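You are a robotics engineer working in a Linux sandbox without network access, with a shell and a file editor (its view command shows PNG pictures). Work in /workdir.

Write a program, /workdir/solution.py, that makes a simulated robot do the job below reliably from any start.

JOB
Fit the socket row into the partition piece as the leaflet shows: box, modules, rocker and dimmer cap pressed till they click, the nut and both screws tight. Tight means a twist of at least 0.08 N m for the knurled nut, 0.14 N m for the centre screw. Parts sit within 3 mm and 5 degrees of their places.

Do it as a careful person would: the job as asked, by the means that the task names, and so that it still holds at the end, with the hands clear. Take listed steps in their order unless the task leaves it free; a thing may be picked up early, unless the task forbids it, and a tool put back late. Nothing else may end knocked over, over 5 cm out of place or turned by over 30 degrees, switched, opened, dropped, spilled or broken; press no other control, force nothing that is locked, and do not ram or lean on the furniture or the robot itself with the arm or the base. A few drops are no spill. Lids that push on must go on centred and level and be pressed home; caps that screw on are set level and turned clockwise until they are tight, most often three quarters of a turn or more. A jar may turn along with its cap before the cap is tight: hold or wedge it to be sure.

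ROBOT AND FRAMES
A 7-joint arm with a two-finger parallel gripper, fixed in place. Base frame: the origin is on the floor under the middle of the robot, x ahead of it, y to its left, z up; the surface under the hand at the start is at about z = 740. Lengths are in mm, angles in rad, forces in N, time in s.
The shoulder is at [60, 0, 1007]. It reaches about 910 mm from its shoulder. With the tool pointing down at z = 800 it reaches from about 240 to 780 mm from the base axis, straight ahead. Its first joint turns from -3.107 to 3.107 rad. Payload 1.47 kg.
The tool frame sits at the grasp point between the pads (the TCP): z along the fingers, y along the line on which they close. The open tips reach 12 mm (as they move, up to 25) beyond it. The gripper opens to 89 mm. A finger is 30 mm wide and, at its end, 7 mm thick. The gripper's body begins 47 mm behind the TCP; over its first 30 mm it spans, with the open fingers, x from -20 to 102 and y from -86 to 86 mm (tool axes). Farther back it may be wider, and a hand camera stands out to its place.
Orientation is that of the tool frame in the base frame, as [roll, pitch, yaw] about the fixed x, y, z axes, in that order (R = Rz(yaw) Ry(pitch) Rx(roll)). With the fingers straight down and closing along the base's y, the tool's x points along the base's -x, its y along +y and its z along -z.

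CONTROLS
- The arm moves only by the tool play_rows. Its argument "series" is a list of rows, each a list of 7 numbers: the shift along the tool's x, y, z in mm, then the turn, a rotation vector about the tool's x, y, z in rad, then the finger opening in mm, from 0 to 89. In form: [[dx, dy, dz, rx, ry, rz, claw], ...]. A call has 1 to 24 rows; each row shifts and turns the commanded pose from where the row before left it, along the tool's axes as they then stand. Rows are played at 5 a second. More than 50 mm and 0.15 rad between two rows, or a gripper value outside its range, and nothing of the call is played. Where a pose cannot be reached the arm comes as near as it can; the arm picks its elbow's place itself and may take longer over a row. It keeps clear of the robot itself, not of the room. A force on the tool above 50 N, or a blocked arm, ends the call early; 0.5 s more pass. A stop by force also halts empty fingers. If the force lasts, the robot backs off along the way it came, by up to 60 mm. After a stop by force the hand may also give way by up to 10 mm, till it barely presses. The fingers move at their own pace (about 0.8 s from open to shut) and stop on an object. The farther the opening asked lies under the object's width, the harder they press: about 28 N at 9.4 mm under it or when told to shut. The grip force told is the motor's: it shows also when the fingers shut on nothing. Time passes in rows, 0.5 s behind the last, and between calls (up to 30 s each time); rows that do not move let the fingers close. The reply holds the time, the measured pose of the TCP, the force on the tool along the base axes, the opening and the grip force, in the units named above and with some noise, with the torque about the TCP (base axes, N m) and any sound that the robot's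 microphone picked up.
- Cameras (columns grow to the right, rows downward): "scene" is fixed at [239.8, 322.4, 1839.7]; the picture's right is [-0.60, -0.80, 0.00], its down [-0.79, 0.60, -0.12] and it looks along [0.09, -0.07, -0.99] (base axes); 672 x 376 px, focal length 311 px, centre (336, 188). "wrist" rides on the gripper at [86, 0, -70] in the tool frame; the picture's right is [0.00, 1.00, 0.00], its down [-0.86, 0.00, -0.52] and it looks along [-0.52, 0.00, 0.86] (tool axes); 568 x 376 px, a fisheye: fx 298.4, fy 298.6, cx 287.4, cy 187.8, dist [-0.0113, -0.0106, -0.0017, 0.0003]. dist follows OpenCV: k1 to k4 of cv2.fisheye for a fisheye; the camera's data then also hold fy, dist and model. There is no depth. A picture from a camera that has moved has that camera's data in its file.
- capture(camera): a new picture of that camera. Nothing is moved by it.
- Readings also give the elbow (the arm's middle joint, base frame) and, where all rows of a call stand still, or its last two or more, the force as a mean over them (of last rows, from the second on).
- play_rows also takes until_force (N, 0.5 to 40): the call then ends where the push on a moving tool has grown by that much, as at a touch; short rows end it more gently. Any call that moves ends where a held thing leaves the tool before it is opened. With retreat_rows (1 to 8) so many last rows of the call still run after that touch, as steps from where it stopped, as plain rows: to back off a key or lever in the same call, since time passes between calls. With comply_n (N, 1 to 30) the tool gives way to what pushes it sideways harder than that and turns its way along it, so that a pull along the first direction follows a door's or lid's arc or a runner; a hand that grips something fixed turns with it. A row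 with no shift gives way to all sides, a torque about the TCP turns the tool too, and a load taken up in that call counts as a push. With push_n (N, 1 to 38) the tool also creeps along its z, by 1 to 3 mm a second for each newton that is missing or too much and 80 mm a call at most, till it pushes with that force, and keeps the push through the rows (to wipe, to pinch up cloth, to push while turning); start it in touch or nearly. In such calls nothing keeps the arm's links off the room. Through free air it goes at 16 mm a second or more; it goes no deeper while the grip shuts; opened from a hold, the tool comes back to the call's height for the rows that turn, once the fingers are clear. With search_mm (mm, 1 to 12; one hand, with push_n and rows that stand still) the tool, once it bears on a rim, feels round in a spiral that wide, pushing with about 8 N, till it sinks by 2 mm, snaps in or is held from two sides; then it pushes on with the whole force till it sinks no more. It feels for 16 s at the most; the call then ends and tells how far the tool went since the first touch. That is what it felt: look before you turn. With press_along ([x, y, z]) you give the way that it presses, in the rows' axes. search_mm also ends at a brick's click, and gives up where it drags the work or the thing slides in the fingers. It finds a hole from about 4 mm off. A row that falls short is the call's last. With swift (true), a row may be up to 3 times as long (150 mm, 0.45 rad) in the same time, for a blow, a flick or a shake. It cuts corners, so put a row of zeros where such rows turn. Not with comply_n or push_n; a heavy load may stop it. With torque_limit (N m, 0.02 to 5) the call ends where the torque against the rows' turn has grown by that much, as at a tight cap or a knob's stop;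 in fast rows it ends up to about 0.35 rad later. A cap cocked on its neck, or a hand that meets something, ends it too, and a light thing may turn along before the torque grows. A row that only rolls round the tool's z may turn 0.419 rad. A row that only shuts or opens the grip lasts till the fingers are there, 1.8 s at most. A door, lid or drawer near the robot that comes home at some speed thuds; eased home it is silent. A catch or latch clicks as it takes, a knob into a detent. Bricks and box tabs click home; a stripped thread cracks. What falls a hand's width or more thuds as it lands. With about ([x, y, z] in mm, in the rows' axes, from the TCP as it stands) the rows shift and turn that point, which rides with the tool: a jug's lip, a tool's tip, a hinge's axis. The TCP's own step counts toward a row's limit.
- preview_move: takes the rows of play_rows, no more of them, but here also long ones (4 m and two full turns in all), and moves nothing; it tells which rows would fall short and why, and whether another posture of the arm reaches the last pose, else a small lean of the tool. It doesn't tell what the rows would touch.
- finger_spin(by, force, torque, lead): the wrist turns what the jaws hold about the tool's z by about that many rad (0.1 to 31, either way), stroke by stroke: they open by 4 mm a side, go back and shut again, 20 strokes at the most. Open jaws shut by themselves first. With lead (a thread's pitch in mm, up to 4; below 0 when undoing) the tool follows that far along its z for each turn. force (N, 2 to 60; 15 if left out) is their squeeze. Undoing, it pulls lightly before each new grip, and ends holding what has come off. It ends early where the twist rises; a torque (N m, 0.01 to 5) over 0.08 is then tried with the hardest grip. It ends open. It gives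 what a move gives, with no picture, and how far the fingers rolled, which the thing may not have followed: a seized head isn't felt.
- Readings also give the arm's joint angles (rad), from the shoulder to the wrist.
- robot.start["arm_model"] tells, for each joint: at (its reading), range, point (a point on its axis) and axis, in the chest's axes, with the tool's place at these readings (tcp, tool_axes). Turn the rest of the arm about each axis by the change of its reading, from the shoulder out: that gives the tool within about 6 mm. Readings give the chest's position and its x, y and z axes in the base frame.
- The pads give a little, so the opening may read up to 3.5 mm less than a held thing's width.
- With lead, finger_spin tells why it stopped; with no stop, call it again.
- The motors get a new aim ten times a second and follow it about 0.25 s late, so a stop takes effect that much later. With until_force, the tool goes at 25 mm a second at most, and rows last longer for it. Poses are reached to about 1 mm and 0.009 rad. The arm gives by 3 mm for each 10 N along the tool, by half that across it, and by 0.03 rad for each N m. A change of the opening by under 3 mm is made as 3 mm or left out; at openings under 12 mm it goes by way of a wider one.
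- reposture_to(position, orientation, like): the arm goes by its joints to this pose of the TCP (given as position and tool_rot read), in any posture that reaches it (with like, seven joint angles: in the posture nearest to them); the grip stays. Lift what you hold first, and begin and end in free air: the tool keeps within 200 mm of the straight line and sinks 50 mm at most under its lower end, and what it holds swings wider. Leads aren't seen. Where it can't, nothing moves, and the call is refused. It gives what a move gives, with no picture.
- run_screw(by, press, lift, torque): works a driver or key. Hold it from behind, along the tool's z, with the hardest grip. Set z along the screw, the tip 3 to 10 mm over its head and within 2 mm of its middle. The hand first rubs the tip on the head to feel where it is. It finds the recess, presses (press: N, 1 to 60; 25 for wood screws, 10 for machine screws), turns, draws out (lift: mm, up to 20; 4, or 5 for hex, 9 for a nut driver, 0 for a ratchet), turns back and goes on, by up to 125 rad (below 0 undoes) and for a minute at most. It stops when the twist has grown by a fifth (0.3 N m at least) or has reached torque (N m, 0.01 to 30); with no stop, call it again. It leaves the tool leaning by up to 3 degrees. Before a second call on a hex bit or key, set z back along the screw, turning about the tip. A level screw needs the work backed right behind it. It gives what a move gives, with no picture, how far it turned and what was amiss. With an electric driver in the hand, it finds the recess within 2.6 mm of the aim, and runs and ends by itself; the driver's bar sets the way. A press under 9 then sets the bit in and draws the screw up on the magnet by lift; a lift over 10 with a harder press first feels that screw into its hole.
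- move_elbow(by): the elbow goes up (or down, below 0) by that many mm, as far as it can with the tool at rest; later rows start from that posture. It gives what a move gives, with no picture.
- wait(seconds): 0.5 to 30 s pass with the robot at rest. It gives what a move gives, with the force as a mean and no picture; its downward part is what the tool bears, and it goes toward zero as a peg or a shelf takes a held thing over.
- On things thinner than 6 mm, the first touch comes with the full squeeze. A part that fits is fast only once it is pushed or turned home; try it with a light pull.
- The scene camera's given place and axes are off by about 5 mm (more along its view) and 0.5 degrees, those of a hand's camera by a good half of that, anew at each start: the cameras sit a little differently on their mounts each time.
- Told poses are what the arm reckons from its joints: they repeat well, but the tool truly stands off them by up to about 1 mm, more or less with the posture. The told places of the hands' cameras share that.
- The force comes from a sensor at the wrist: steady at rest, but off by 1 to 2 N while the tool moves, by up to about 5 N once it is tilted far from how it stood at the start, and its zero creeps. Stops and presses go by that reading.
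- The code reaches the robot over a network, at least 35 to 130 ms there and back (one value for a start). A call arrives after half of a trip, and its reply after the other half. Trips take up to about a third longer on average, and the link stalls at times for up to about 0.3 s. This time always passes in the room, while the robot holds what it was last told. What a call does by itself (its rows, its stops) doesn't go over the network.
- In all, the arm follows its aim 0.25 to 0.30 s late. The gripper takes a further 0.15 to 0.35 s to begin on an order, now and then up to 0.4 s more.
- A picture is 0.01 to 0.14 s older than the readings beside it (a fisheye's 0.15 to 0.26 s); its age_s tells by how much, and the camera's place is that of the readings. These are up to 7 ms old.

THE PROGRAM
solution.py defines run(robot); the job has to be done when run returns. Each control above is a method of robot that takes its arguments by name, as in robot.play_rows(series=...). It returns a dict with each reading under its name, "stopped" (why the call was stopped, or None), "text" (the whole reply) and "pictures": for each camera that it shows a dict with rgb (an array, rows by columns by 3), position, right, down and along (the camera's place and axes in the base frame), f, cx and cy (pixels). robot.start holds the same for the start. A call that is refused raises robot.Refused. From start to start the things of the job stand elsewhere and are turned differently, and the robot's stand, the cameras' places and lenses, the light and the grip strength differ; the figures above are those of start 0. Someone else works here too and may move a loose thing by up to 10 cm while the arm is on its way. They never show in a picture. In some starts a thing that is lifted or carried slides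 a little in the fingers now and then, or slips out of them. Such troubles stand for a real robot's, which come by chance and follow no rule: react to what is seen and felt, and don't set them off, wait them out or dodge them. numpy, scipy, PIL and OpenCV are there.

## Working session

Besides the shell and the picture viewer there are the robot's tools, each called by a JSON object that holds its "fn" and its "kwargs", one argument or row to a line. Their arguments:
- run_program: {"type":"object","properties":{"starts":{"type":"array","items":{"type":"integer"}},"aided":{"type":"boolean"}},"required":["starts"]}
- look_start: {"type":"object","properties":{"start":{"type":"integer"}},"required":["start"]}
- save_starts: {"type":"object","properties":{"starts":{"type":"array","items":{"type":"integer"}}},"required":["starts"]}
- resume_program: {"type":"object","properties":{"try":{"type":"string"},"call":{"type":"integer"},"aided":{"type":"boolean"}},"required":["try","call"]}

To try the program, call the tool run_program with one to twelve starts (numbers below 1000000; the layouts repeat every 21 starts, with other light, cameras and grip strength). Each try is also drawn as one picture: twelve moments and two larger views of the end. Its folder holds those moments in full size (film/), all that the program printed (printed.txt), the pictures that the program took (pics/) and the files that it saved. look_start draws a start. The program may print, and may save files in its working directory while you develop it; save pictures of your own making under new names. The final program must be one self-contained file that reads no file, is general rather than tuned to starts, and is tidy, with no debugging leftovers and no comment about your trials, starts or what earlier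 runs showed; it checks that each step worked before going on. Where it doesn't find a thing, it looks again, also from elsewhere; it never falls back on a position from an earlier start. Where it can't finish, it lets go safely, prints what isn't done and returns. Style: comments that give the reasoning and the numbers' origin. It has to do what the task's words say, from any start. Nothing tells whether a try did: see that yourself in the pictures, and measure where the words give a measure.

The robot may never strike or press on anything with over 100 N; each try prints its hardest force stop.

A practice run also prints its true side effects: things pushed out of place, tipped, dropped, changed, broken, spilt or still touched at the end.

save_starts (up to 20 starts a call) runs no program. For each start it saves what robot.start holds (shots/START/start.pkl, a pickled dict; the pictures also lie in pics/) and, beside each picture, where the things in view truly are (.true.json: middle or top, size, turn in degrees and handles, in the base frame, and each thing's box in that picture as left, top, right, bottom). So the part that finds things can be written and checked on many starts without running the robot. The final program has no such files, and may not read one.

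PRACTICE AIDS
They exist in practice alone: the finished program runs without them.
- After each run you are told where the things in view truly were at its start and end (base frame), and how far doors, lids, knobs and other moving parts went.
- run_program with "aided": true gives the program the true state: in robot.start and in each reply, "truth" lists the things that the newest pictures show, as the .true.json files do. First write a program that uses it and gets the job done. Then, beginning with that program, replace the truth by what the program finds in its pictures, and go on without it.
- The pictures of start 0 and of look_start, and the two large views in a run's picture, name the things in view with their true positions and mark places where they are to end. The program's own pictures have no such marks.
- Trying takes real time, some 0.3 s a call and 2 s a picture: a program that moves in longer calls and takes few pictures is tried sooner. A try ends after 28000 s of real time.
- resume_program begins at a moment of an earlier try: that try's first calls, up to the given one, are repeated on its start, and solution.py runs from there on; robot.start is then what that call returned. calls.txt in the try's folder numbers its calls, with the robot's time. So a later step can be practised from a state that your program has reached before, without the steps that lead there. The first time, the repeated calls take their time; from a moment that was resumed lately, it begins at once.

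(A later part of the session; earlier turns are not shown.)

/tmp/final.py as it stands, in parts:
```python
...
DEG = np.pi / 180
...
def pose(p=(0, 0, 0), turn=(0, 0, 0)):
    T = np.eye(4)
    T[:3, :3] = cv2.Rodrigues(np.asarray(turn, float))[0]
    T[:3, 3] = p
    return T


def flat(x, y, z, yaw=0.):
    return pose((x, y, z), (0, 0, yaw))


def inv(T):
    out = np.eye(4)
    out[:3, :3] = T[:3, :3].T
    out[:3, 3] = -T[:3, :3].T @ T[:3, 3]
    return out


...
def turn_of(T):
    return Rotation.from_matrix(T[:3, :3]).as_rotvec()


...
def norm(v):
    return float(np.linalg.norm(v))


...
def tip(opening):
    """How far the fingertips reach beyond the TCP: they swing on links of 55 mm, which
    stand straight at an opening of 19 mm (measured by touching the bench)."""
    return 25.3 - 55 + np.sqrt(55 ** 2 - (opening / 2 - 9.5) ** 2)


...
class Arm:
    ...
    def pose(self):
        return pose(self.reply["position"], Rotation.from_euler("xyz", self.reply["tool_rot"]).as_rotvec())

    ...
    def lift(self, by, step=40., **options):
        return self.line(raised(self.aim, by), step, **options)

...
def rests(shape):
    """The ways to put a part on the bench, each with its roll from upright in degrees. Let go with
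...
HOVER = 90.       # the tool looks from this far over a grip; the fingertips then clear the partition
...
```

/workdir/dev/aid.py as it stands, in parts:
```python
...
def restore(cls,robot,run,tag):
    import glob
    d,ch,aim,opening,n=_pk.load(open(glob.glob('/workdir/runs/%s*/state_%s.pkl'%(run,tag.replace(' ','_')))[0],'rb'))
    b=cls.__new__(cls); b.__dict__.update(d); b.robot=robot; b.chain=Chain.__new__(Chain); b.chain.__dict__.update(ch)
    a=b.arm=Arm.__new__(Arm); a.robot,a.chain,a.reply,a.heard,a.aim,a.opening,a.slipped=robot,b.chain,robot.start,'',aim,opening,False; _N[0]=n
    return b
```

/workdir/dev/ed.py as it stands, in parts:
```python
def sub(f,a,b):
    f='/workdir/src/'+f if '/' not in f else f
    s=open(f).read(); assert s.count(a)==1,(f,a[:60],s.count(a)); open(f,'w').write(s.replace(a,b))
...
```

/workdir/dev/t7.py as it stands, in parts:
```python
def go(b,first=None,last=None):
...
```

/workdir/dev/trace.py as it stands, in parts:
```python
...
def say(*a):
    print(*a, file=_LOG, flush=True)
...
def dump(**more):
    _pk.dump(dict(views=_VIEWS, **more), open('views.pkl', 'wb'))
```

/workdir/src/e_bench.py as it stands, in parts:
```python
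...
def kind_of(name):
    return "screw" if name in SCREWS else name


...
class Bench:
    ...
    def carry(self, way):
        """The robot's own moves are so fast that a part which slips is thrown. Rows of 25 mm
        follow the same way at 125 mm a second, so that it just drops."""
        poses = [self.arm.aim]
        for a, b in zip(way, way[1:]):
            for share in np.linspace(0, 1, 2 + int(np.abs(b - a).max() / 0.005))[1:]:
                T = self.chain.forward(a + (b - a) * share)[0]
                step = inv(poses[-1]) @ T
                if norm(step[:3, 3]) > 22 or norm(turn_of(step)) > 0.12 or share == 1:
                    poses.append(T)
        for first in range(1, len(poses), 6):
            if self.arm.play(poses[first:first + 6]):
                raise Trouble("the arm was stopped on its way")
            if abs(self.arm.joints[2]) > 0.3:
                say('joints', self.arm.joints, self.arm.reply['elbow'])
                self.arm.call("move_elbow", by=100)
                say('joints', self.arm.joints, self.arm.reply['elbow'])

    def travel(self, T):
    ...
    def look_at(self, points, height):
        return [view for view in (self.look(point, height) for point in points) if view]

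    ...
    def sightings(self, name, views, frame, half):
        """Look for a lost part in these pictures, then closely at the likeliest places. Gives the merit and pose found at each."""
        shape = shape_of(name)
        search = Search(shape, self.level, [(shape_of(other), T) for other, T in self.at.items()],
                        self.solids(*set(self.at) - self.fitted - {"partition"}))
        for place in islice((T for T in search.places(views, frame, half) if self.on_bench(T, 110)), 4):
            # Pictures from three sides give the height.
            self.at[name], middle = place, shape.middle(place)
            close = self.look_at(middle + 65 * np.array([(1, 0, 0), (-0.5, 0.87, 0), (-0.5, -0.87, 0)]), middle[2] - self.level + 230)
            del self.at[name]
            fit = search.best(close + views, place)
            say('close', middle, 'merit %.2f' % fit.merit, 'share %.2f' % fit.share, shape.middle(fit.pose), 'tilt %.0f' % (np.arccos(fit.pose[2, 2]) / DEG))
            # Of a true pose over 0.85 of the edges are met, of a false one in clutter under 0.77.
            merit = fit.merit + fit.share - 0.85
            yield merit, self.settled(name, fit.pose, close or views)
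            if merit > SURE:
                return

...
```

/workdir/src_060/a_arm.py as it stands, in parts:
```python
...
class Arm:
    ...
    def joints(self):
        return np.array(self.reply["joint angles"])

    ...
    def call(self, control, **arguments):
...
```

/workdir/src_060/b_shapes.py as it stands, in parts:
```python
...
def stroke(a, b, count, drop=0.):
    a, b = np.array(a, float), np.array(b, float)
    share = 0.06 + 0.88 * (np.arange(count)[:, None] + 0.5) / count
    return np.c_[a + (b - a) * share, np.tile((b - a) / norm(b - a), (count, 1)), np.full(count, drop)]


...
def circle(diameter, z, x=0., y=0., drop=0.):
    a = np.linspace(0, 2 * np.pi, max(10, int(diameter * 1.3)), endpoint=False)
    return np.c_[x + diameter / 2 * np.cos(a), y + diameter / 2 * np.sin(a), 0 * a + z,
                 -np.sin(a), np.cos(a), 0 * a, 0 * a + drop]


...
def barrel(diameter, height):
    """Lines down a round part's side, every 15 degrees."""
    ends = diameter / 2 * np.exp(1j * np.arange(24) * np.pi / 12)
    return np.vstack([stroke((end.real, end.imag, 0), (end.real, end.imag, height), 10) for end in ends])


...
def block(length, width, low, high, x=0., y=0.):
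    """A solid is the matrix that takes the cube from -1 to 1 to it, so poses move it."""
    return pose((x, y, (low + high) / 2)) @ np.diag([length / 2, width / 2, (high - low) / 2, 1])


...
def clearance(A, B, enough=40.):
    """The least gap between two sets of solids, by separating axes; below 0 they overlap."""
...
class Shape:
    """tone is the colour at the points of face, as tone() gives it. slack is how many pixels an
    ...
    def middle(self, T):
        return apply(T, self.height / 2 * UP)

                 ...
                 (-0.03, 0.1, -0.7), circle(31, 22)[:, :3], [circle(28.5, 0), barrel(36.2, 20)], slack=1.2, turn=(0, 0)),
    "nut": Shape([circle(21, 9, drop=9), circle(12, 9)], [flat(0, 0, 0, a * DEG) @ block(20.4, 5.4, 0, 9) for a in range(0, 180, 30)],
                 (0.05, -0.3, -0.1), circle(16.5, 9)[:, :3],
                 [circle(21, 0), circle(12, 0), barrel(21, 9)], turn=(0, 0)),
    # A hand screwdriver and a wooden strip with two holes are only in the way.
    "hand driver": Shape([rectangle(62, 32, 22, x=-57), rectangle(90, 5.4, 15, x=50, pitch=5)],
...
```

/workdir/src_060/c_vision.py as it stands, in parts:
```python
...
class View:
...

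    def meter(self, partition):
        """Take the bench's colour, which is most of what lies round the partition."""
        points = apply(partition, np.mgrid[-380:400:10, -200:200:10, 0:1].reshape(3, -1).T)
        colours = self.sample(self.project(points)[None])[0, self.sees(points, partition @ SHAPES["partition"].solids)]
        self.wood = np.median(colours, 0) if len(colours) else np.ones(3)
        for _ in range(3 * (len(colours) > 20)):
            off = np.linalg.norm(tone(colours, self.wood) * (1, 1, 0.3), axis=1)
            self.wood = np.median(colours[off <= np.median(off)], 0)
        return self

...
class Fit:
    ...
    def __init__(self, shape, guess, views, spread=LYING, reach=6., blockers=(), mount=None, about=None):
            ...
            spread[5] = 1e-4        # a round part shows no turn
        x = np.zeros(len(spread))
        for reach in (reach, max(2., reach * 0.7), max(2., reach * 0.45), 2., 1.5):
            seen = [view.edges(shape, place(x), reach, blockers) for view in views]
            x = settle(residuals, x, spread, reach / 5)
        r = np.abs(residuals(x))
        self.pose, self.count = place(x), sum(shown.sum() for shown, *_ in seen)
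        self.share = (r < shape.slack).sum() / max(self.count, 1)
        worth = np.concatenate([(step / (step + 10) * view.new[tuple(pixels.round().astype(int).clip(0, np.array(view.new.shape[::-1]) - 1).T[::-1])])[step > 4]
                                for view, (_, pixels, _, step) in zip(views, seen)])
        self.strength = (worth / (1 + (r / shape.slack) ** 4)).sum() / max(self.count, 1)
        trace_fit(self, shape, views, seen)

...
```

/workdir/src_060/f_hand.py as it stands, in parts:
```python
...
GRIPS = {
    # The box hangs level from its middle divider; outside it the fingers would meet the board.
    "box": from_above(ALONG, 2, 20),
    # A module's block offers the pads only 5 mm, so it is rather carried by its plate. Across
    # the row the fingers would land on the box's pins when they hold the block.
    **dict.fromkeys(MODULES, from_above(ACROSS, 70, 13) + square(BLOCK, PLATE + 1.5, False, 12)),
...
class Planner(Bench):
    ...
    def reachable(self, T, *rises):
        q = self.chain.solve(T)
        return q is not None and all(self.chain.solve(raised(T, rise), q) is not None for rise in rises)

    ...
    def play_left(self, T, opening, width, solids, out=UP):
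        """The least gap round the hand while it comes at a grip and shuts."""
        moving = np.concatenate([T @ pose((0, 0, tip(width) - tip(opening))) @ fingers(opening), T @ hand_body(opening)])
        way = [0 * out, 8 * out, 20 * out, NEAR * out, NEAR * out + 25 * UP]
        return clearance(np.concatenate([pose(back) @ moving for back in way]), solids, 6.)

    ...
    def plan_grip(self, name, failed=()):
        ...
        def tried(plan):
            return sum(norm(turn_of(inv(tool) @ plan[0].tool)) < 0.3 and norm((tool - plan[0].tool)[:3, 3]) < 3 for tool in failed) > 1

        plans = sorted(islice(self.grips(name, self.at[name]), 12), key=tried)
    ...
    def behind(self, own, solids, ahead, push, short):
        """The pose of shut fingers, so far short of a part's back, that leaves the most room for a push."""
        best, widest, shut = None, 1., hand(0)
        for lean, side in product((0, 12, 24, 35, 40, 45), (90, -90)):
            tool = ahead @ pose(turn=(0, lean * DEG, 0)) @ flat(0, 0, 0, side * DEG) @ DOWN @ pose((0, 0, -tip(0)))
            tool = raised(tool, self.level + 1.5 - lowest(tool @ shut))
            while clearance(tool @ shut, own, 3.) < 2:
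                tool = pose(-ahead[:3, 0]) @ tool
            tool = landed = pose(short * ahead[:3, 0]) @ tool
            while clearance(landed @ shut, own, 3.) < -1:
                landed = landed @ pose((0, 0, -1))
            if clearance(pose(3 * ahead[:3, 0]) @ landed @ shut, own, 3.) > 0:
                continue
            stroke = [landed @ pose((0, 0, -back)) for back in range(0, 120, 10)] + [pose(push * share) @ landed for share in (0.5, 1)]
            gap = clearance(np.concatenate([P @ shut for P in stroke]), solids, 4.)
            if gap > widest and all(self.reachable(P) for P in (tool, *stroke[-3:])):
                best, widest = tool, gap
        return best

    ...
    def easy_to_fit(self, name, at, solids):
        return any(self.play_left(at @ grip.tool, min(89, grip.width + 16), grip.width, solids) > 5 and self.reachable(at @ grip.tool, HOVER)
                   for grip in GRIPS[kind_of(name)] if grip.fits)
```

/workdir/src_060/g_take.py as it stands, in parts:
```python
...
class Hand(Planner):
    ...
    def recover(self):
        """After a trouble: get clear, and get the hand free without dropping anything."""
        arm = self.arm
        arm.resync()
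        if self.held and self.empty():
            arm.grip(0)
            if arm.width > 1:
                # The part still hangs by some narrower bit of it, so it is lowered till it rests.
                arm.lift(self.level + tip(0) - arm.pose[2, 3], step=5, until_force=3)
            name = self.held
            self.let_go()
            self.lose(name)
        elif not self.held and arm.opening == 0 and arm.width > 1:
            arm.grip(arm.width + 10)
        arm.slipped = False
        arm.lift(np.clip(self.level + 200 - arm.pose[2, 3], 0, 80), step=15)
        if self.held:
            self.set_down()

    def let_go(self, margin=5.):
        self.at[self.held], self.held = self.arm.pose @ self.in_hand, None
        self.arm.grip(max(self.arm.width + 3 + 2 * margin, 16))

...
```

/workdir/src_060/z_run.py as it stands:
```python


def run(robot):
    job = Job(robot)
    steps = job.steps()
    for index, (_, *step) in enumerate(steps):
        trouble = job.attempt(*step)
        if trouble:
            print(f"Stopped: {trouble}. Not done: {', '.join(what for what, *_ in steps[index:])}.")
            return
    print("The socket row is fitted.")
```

{"fn": "resume_program", "kwargs": {
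  "try": "056_start99",
  "call": 163
}}

```text
start 99: the program ran to its end; ended at 361 s after 60 calls; force stops 0; side effects: none; picture: runs/061_start99/film.png
truly, at the start (base frame, mm): four-way frame middle [324.0, 431.0, 746.0], turned 43.0 degrees; socket cover middle [183.0, 456.0, 747.0], turned 151.0 degrees; data cover middle [379.0, 640.0, 747.0], turned -13.0 degrees; dimmer cover middle [260.0, 540.0, 744.0], turned -13.0 degrees; cavity box middle [417.0, 203.0, 765.0], turned -47.0 degrees; power module middle [689.0, 87.0, 759.0], turned -66.0 degrees; data module middle [645.0, -48.0, 759.0], turned -137.0 degrees; switch module middle [853.0, 184.0, 759.0], turned -158.0 degrees; dimmer module middle [573.0, 39.0, 770.0], turned -88.0 degrees; switch rocker middle [466.0, 571.0, 747.0], turned -134.0 degrees; knurled nut middle [772.0, 284.0, 744.0], turned 20.0 degrees; dimmer cap middle [655.0, 385.0, 751.0], turned -24.0 degrees
truly, at the end (base frame, mm): four-way frame middle [324.0, 431.0, 746.0], turned 43.0 degrees; socket cover middle [183.0, 456.0, 747.0], turned 151.0 degrees; data cover middle [379.0, 640.0, 747.0], turned -13.0 degrees; dimmer cover middle [260.0, 540.0, 744.0], turned -13.0 degrees; cavity box middle [534.0, 307.0, 783.0], turned -45.0 degrees; power module middle [459.0, 383.0, 797.0], turned -45.0 degrees; data module middle [509.0, 333.0, 797.0], turned 136.0 degrees; switch module middle [559.0, 282.0, 797.0], turned 135.0 degrees; dimmer module middle [573.0, 39.0, 770.0], turned -88.0 degrees; switch rocker middle [466.0, 571.0, 747.0], turned -134.0 degrees; knurled nut middle [772.0, 284.0, 744.0], turned 20.0 degrees; dimmer cap middle [655.0, 385.0, 751.0], turned -24.0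 degrees; centre screw middle [693.0, 323.0, 744.0], turned -7.0 degrees; socket row leaflet middle [796.0, 494.0, 873.0], turned -50.0 degrees
truly, parts that move: way bar (green end pushed in: it drives in; red: o slides from -5 (shut) to 5 (open) mm: 5 at the start, 5 to 5 on the way, 5 at the end
```

```bash
cd /workdir && grep -v "^   fit" runs/061_start99/trace.txt | cut -c1-260 | sed -n 10,60p
```

```text
  #171 rows3  t 282.1 [854.6, 184.7, 777.7] F [-1.5, -0.4, -0.7] w 69.9 27.6 j3 0.04 
  #172 rows4  t 283.5 [854.5, 184.2, 867.4] F [-1.7, 0.0, -2.1] w 69.9 27.9 j3 0.02 
  #173 rows1  t 284.4 [854.8, 184.2, 867.7] F [-1.7, 0.0, -1.8] w 69.9 28.0 j3 0.02 
  #174 capture 1 switch module
in hand [-23.27  -0.19  29.15] [ -0.13 -35.93  -0.4 ]
  #175 rows6  t 288.6 [726.8, 214.9, 901.3] F [-1.6, 0.0, -1.8] w 69.9 27.8 j3 -0.34 
joints [ 0.63  0.57 -0.34  1.71  0.03  0.36  0.18] [231.1, 103.1, 1227.1]
  #176 move_elbow {'by': 100} t 289.6 [727.2, 215.0, 901.2] F [-1.6, 0.0, -1.8] w 69.9 28.1 j3 -0.34 out of reach, approached as far as the arm can: row 1
joints [ 0.63  0.57 -0.34  1.71  0.03  0.36  0.18] [232.0, 103.3, 1227.3]
  #177 rows6  t 291.4 [592.4, 220.3, 902.6] F [-2.0, -0.1, -1.4] w 69.9 27.7 j3 -0.88 
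joints [ 1.28  0.28 -0.88  2.23 -0.34  0.21  0.72] [131.0, 98.0, 1279.0]
  #178 move_elbow {'by': 100} t 292.7 [593.1, 220.4, 903.1] F [-1.9, 0.0, -1.7] w 69.9 27.9 j3 -0.47 out of reach, approached as far as the arm can: row 1
joints [ 0.87  0.21 -0.47  2.2  -0.66  0.27  0.95] [147.0, 66.0, 1284.0]
  #179 rows6  t 294.6 [460.6, 206.0, 877.2] F [-1.9, -0.2, -1.8] w 69.9 27.8 j3 -0.51 
joints [ 0.99 -0.12 -0.51  2.58 -1.31  0.35  1.66] [86.9, -5.9, 1303.1]
  #180 move_elbow {'by': 100} t 295.5 [460.6, 206.0, 876.9] F [-1.8, 0.1, -1.7] w 69.9 28.0 j3 -0.51 out of reach, approached as far as the arm can: row 1
joints [ 0.99 -0.12 -0.51  2.58 -1.31  0.35  1.66] [86.9, -5.9, 1303.1]
  #181 rows2  t 296.6 [429.9, 200.7, 867.7] F [-1.7, 0.0, -1.8] w 69.9 28.0 j3 -0.47 
joints [ 0.98 -0.19 -0.47  2.67 -1.42  0.37  1.79] [74.0, -22.0, 1304.1]
  #182 move_elbow {'by': 100} t 297.5 [430.1, 200.8, 867.6] F [-1.7, -0.1, -1.7] w 69.9 27.5 j3 -0.47 out of reach, approached as far as the arm can: row 1
joints [ 0.98 -0.19 -0.47  2.67 -1.42  0.37  1.79] [75.2, -21.0, 1304.0]
  #183 reposture_to  t 298.9 [430.8, 200.7, 867.4] F [-1.7, -0.1, -1.8] w 69.9 28.4 j3 0.01 
  #184 rows1  t 299.7 [430.9, 200.7, 867.6] F [-1.5, 0.1, -2.0] w 69.9 28.0 j3 0.01 
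  #185 capture 2 switch module
in hand [-23.33  -0.15  29.15] [ -0.19 -35.96  -0.37]
  #186 rows16 {'until_force': 4} t 303.9 [430.6, 200.9, 789.8] F [-1.7, 0.0, -1.8] w 69.9 27.6 j3 0.04 
  #187 rows9 {'until_force': 3} t 306.3 [430.2, 200.9, 777.7] F [-1.7, -0.3, -1.1] w 69.9 28.0 j3 0.05 stopped in row 9: FORCE
set down 0.10194613813098385 roll 0.0 lean 35.96323840867978
  #188 rows3  t 307.9 [430.2, 200.9, 777.7] F [-1.8, -0.1, -1.0] w 83.2 0.0 j3 0.05 
  #189 rows2  t 309.0 [430.5, 200.6, 817.0] F [-2.3, 0.1, -1.0] w 83.2 0.0 j3 0.04 
  #190 rows2  t 310.0 [429.5, 200.0, 866.9] F [-1.5, 0.0, -1.3] w 83.2 0.1 j3 0.03 
grip switch module heading 0.0 lean 0.0 opening 86.0 tool [ 0.    0.   32.03] 70 True cost 0.0
  #191 rows3  t 311.9 [430.4, 200.5, 867.8] F [-1.8, 0.0, -1.2] w 88.9 0.0 j3 0.03 
  #192 reposture_to  t 314.3 [428.4, 201.0, 862.4] F [-0.3, 0.1, 0.4] w 88.9 0.0 j3 -0.07 
  #193 rows1  t 315.1 [428.3, 201.1, 862.4] F [-0.6, 0.2, 0.4] w 88.9 0.1 j3 -0.07 
  #194 capture 3 None
   squared 0.783686448109896 0.6297454222006185
  #195 rows3  t 316.6 [428.3, 200.9, 862.4] F [-0.4, 0.3, -0.1] w 86.1 0.0 j3 -0.07 
  #196 rows1  t 317.6 [429.2, 200.6, 846.8] F [-0.6, 0.3, 0.1] w 86.1 0.1 j3 -0.07 
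  #197 rows13 {'until_force': 6} t 321.3 [428.7, 201.3, 772.7] F [-0.3, -0.1, 0.2] w 86.1 0.0 j3 0.02 
  #198 rows3  t 323.6 [428.8, 201.3, 773.0] F [-0.5, 0.3, 0.3] w 69.7 27.9 j3 0.02 
  #199 rows4  t 325.1 [428.3, 201.5, 863.3] F [0.0, 0.5, -0.7] w 69.7 27.7 j3 0.03 
  #200 rows1  t 325.9 [428.4, 201.3, 862.5] F [-0.7, 0.1, -0.7] w 69.7 27.8 j3 0.03 
  #201 capture 4 switch module
in hand [-0.03 -0.38 32.78] [-0.06  0.08 -0.21]
  #202 rows6  t 329.3 [542.3, 270.4, 884.6] F [-0.5, 0.2, -0.4] w 69.7 27.7 j3 -0.01 
  #203 rows1  t 330.2 [559.2, 282.1, 886.2] F [-0.4, 0.3, -0.4] w 69.7 27.7 j3 -0.03 
  #204 reposture_to  t 331.1 [559.0, 281.9, 886.0] F [-0.6, 0.2, -0.2] w 69.7 27.8 j3 -0.03 
  #205 rows1  t 331.9 [559.0, 281.9, 886.0] F [-0.6, 0.0, -0.6] w 69.7 28.2 j3 -0.03 
  #206 capture 5 switch module
in hand [-0.12 -0.3  32.91] [-0.09  0.07 -0.28]
```

```bash
cd /workdir && python3 - <<'E'
import sys; sys.path.insert(0,'dev')
from ed import sub
sub('e_bench.py','''            if abs(self.arm.joints[2]) > 0.3:
                say('joints', self.arm.joints, self.arm.reply['elbow'])
                self.arm.call("move_elbow", by=100)
                say('joints', self.arm.joints, self.arm.reply['elbow'])
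''','''            # Rows let the elbow drift to the side, where the way has not been checked for it.
            if abs(self.arm.joints[2]) > 0.6:
                self.arm.call("move_elbow", by=100)
''')
E
grep "== saved" runs/060_start103/trace.txt | tail -7; grep "== saved" runs/060_start110/trace.txt | tail -6;  grep "== saved" runs/060_start104/trace.txt | tail -10
cat > /tmp/r.py <<'E'
def run(robot):
  try:
    b=restore(Job,robot,'060_start103','the rocker'); b.untwisted=0.
    go(b,'the rocker','the dimmer cover')
  finally: dump()
E
./build.sh dev/t7.py /tmp/r.py
```

```text
== saved the socket cover's screw at call 442
== saved tightening the screws at call 514
== saved the rocker at call 580
== saved trouble595 at call 595
== saved the dimmer cover at call 659
== saved the nut at call 687
== saved the cap at call 714
== saved the socket cover's screw at call 445
== saved tightening the screws at call 513
== saved the rocker at call 648
== saved the dimmer cover at call 708
== saved the nut at call 736
== saved the cap at call 784
== saved the data cover at call 428
== saved the data cover's screw at call 477
== saved the socket cover's screw at call 502
== saved trouble674 at call 674
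== saved tightening the screws at call 759
== saved the rocker at call 796
== saved trouble808 at call 808
== saved the dimmer cover at call 919
== saved the nut at call 947
== saved the cap at call 974
```

{"fn": "resume_program", "kwargs": {
  "try": "060_start103",
  "call": 580
}}

```text
start 103: the program ran to its end; ended at 1041 s after 61 calls; force stops 0; side effects: none; picture: runs/062_start103/film.png
truly, at the start (base frame, mm): four-way frame middle [318.0, 514.0, 746.0], turned 40.0 degrees; socket cover middle [143.0, 486.0, 747.0], turned -51.0 degrees; data cover middle [236.0, 577.0, 747.0], turned -45.0 degrees; dimmer cover middle [424.0, 732.0, 744.0], turned 59.0 degrees; cavity box middle [428.0, 209.0, 765.0], turned -51.0 degrees; power module middle [822.0, 143.0, 759.0], turned -91.0 degrees; data module middle [674.0, 199.0, 759.0], turned 142.0 degrees; switch module middle [732.0, 54.0, 759.0], turned 42.0 degrees; dimmer module middle [609.0, 68.0, 770.0], turned 41.0 degrees; switch rocker middle [467.0, 655.0, 747.0], turned -24.0 degrees; knurled nut middle [652.0, -53.0, 744.0], turned 130.0 degrees; dimmer cap middle [543.0, 2.0, 751.0], turned -105.0 degrees; socket row leaflet middle [738.0, 489.0, 873.0], turned -37.0 degrees
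truly, at the end (base frame, mm): four-way frame middle [499.0, 343.0, 809.0], turned -45.0 degrees; socket cover middle [424.0, 418.0, 817.0], turned -45.0 degrees; data cover middle [474.0, 368.0, 817.0], turned -45.0 degrees; dimmer cover middle [574.0, 267.0, 814.0], turned 45.0 degrees; dimmer module middle [574.0, 268.0, 808.0], turned -45.0 degrees; switch rocker middle [524.0, 318.0, 817.0], turned -45.0 degrees; knurled nut middle [652.0, -53.0, 744.0], turned 130.0 degrees; dimmer cap middle [543.0, 2.0, 751.0], turned -105.0 degrees; centre screw middle [423.0, 418.0, 816.0], turned 120.0 degrees; centre screw middle [473.0, 368.0, 816.0], turned 136.0 degrees; socket row leaflet middle [738.0, 489.0, 873.0], turned -37.0 degrees
truly, parts that move: way bar (green end pushed in: it drives in; red: o slides from -5 (shut) to 5 (open) mm: 5 at the start, 5 to 5 on the way, 5 at the end; electric cross screwdriver shaft turns from 0 (shut) to 360 (open) degrees: -0 at the start, -2905 to -0 on the way, -2905 at the end
```

```bash
cd /workdir; grep -v "^   fit" runs/062_start103/trace.txt | cut -c1-200 | sed -n 14,34p; grep -c TROUBLE runs/062_start103/trace.txt
```

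```text
  #593 capture 1 dimmer cover
in hand [-16.73   0.16  22.66] [-28.13 -28.09  86.61]
  #594 rows6  t 973.8 [416.8, 608.5, 905.5] F [-1.0, -0.5, 1.7] w 54.7 27.2 j3 -0.35 
  #595 rows6  t 975.6 [352.7, 489.8, 898.7] F [-1.1, -0.2, 1.3] w 54.7 27.6 j3 -0.95 
  #596 move_elbow {'by': 100} t 977.0 [354.1, 490.0, 899.2] F [-1.2, -0.5, 1.5] w 54.7 28.0 j3 -0.46 out of reach, approached as far as the arm can: row 1
  #597 rows6  t 978.9 [276.7, 379.7, 865.3] F [-1.2, -1.1, 1.2] w 54.7 27.2 j3 -0.51 
  #598 rows1  t 979.7 [265.6, 365.3, 858.9] F [-0.7, -0.7, 1.5] w 54.7 27.8 j3 -0.51 
  #599 reposture_to  t 981.2 [266.0, 365.6, 859.3] F [-1.1, -0.4, 1.3] w 54.7 27.7 j3 0.01 
  #600 rows1  t 982.1 [266.0, 365.4, 859.3] F [-1.1, -0.6, 1.1] w 54.7 27.3 j3 0.01 
  #601 capture 2 dimmer cover
in hand [-16.68   0.09  22.63] [-28.2  -28.14  86.48]
  #602 rows16 {'until_force': 4} t 986.2 [266.1, 364.9, 780.3] F [-1.1, -0.5, 1.4] w 54.7 28.0 j3 0.08 
  #603 rows8 {'until_force': 3} t 988.4 [266.1, 365.1, 769.2] F [-1.0, -0.6, 2.0] w 54.7 27.2 j3 0.10 stopped in row 8: FORCE
set down 0.18795217904119 roll 0.0 lean 35.99970280047241
  #604 rows3  t 990.0 [266.2, 365.1, 769.2] F [-0.9, -0.8, 1.4] w 67.2 0.0 j3 0.10 
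  #605 rows2  t 991.0 [265.4, 365.6, 809.0] F [-1.1, -0.4, 1.1] w 67.2 0.1 j3 0.05 
  #606 rows2  t 992.1 [265.9, 365.0, 858.8] F [-1.4, -0.3, 1.3] w 67.2 0.1 j3 0.04 
grip dimmer cover heading 90.0 lean 0.0 opening 71.0 tool [-0.    0.   22.67] 55.0 True cost 0.0
  #607 rows3  t 994.0 [266.1, 365.2, 858.7] F [-1.0, -0.5, 1.2] w 88.8 0.0 j3 0.04 
  #608 reposture_to  t 996.7 [266.4, 365.3, 853.7] F [-0.5, -1.2, 0.3] w 88.8 0.0 j3 0.05 
  #609 rows1  t 997.5 [266.6, 365.2, 853.6] F [-0.5, -1.4, 0.5] w 88.8 0.1 j3 0.05 
0
```

```bash
cd /workdir && for s in 104 109 111; do echo "== $s"; grep -n -A60 "^TROUBLE a thing" runs/060_start$s/trace.txt | grep -v "#[0-9]* \(rows\|repost\|capture\)\|   fit\|squared" | cut -c1-200 | head -40; done
```

```text
== 104
262:TROUBLE a thing slipped out of the fingers
263-== saved trouble161 at call 161
292-close [ 449.7  -323.98  759.2 ] merit 0.61 share 0.97 [ 449.77 -325.24  759.66] tilt 0
293-grip power module heading 180.0 lean 0.021081298099267527 opening 86.0 tool [-0.   -0.   32.03] 70 True cost 0.0
--
1437:TROUBLE a thing slipped out of the fingers
1438-== saved trouble808 at call 808
1447-dropped in? 0.5694444444444444 0.44696618729853765
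1473-close [ 489.7  -239.36  824.68] merit 0.33 share 0.98 [ 490.33 -239.11  827.01] tilt 23
1474-grip dimmer cover heading 0.0 lean 21.09255506404095 opening 71.0 tool [-4.71  0.   23.88] 55.0 False cost 25.18512489749216
1492-in hand [ 9.03 -0.17 22.11] [ 0.07 10.62 -0.28]
== 109
1112:TROUBLE a thing slipped out of the fingers
1113-== saved trouble614 at call 614
1142-close [447.88 182.59 756.1 ] merit 0.34 share 0.96 [447.73 182.94 744.15] tilt 3
1143-grip rocker heading 180.0 lean 0.023886325240606607 opening 71.0 tool [-0.   -0.   22.67] 55.0 True cost 0.0
1161-in hand [-0.2   0.05 24.15] [ -3.96  -0.06 179.85]
== 111
759:TROUBLE a thing slipped out of the fingers
760-== saved trouble385 at call 385
789-close [731.44 350.66 757.  ] merit 0.46 share 0.95 [730.78 350.96 746.45] tilt 1
790-grip data cover heading 0.0 lean 12.008435737976535 opening 71.0 tool [-0.06  0.   25.3 ] 55.0 False cost 12.094395102393197
808-in hand [-5.55 -0.01 25.23] [  0.03 -11.86   0.17]
817-in hand [-5.49 -0.01 25.14] [  0.03 -11.73   0.19]
```

```bash
cd /workdir && python3 - <<'E'
import sys; sys.path.insert(0,'dev')
from ed import sub
sub('g_take.py','''            if arm.width > 1:
                # The part still hangs by some narrower bit of it, so it is lowered till it rests.
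                arm.lift(self.level + tip(0) - arm.pose[2, 3], step=5, until_force=3)
            name = self.held
''','''            # The part may still hang by some narrower bit of it.
            if arm.width > 1:
                self.lower_to_rest()
            name = self.held
''')
sub('g_take.py','''    def let_go(self, margin=5.):
''','''    def lower_to_rest(self):
        self.arm.lift(self.level + tip(0) - self.arm.pose[2, 3], step=5, until_force=3)

    def give_up(self):
        """What could not be put on a free spot is let go where it first rests."""
        if self.held:
            with suppress(Trouble):
                self.lower_to_rest()
                self.let_go()
                self.arm.lift(HOVER)

    def let_go(self, margin=5.):
''')
sub('z_run.py','''        if trouble:
''','''        if trouble:
            job.give_up()
''')
E
./build.sh dev/t7.py && python3 dev/final.py /tmp/final.py && python3 - <<'E'
import ast,collections,re
s=open('/tmp/final.py').read(); t=ast.parse(s)
names=collections.Counter(re.findall(r'[A-Za-z_]\w*',s))
for n in ast.walk(t):
    if isinstance(n,(ast.FunctionDef,ast.ClassDef)) and names[n.name]<2: print('unused',n.name)
    if isinstance(n,ast.Name) and isinstance(n.ctx,ast.Store) and names[n.id]<2: print('unused',n.id,n.lineno)
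    if isinstance(n,ast.Attribute) and isinstance(n.ctx,ast.Store) and names[n.attr]<2: print('unused',n.attr,n.lineno)
    if isinstance(n,ast.alias) and names[(n.asname or n.name).split('.')[0]]<2: print('unused import',n.name)
for f in ast.walk(t):
    if isinstance(f,ast.FunctionDef):
        st={n.id for n in ast.walk(f) if isinstance(n,ast.Name) and isinstance(n.ctx,ast.Store)}|{a.arg for a in f.args.args}
        ld={n.id for n in ast.walk(f) if isinstance(n,ast.Name) and isinstance(n.ctx,ast.Load)}
        u=st-ld-{'_','self'}
        if u: print(f.name,u)
for i,l in enumerate(s.split('\n')):
    if len(l)>132: print(i+1,len(l),l.strip()[:70])
print(len(s.split('\n')))
E
grep -n "say(\|print(\|trace\|keep(\|truth\|open(" /tmp/final.py
```

```text
503 134 "nut": Shape([circle(21, 9, drop=9), circle(12, 9)], [flat(0, 0, 0, a 
724 160 worth = np.concatenate([(step / (step + 10) * view.new[tuple(pixels.ro
1285 134 close = self.look_at(middle + 65 * np.array([(1, 0, 0), (-0.5, 0.87, 0
1556 135 return sum(norm(turn_of(inv(tool) @ plan[0].tool)) < 0.3 and norm((too
1594 135 stroke = [landed @ pose((0, 0, -back)) for back in range(0, 120, 10)] 
1626 141 return any(self.play_left(at @ grip.tool, min(89, grip.width + 16), gr
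2238
2235:            print(f"Stopped: {trouble}. Not done: {', '.join(what for what, *_ in steps[index:])}.")
2237:    print("The socket row is fitted.")
```

```bash
cd /workdir && python3 - <<'E'
import sys; sys.path.insert(0,'dev')
from ed import sub
sub('b_shapes.py','''    "nut": Shape([circle(21, 9, drop=9), circle(12, 9)], [flat(0, 0, 0, a * DEG) @ block(20.4, 5.4, 0, 9) for a in range(0, 180, 30)],
                 (0.05, -0.3, -0.1), circle(16.5, 9)[:, :3],
                 [circle(21, 0), circle(12, 0), barrel(21, 9)], turn=(0, 0)),
''','''    "nut": Shape([circle(21, 9, drop=9), circle(12, 9)],
                 [flat(0, 0, 0, a * DEG) @ block(20.4, 5.4, 0, 9) for a in range(0, 180, 30)],
                 (0.05, -0.3, -0.1), circle(16.5, 9)[:, :3], [circle(21, 0), circle(12, 0), barrel(21, 9)], turn=(0, 0)),
''')
sub('c_vision.py','''        worth = np.concatenate([(step / (step + 10) * view.new[tuple(pixels.round().astype(int).clip(0, np.array(view.new.shape[::-1]) - 1).T[::-1])])[step > 4]
                                for view, (_, pixels, _, step) in zip(views, seen)])
''','''        worth = np.concatenate([(step / (step + 10) * view.new_at(pixels))[step > 4]
                                for view, (_, pixels, _, step) in zip(views, seen)])
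''')
sub('c_vision.py','''    def meter(self, partition):
''','''    def new_at(self, pixels):
        rows, columns = pixels[:, ::-1].round().astype(int).clip(0, np.array(self.new.shape) - 1).T
        return self.new[rows, columns]

    def meter(self, partition):
''')
sub('e_bench.py','''            close = self.look_at(middle + 65 * np.array([(1, 0, 0), (-0.5, 0.87, 0), (-0.5, -0.87, 0)]), middle[2] - self.level + 230)
''','''            sides = middle + 65 * np.array([(1, 0, 0), (-0.5, 0.87, 0), (-0.5, -0.87, 0)])
            close = self.look_at(sides, middle[2] - self.level + 230)
''')
sub('f_hand.py','''            return sum(norm(turn_of(inv(tool) @ plan[0].tool)) < 0.3 and norm((tool - plan[0].tool)[:3, 3]) < 3 for tool in failed) > 1
''','''            offs = [inv(tool) @ plan[0].tool for tool in failed]
            return sum(norm(turn_of(off)) < 0.3 and norm(off[:3, 3]) < 3 for off in offs) > 1
''')
sub('f_hand.py','''            stroke = [landed @ pose((0, 0, -back)) for back in range(0, 120, 10)] + [pose(push * share) @ landed for share in (0.5, 1)]
            gap = clearance(np.concatenate([P @ shut for P in stroke]), solids, 4.)
            if gap > widest and all(self.reachable(P) for P in (tool, *stroke[-3:])):
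''','''            way = [landed @ pose((0, 0, -back)) for back in range(0, 120, 10)]
            way += [pose(push * share) @ landed for share in (0.5, 1)]
            gap = clearance(np.concatenate([P @ shut for P in way]), solids, 4.)
            if gap > widest and all(self.reachable(P) for P in (tool, *way[-3:])):
''')
sub('f_hand.py','''        return any(self.play_left(at @ grip.tool, min(89, grip.width + 16), grip.width, solids) > 5 and self.reachable(at @ grip.tool, HOVER)
                   for grip in GRIPS[kind_of(name)] if grip.fits)
''','''        return any(self.play_left(at @ grip.tool, min(89, grip.width + 16), grip.width, solids) > 5
                   and self.reachable(at @ grip.tool, HOVER) for grip in GRIPS[kind_of(name)] if grip.fits)
''')
E
./build.sh dev/t7.py && python3 dev/final.py /tmp/final.py && python3 -c "
import sys; sys.path.insert(0,'/tmp'); import final; print('ok')" && rm -rf src_063 && cp -r src src_063
```

```text
ok
```

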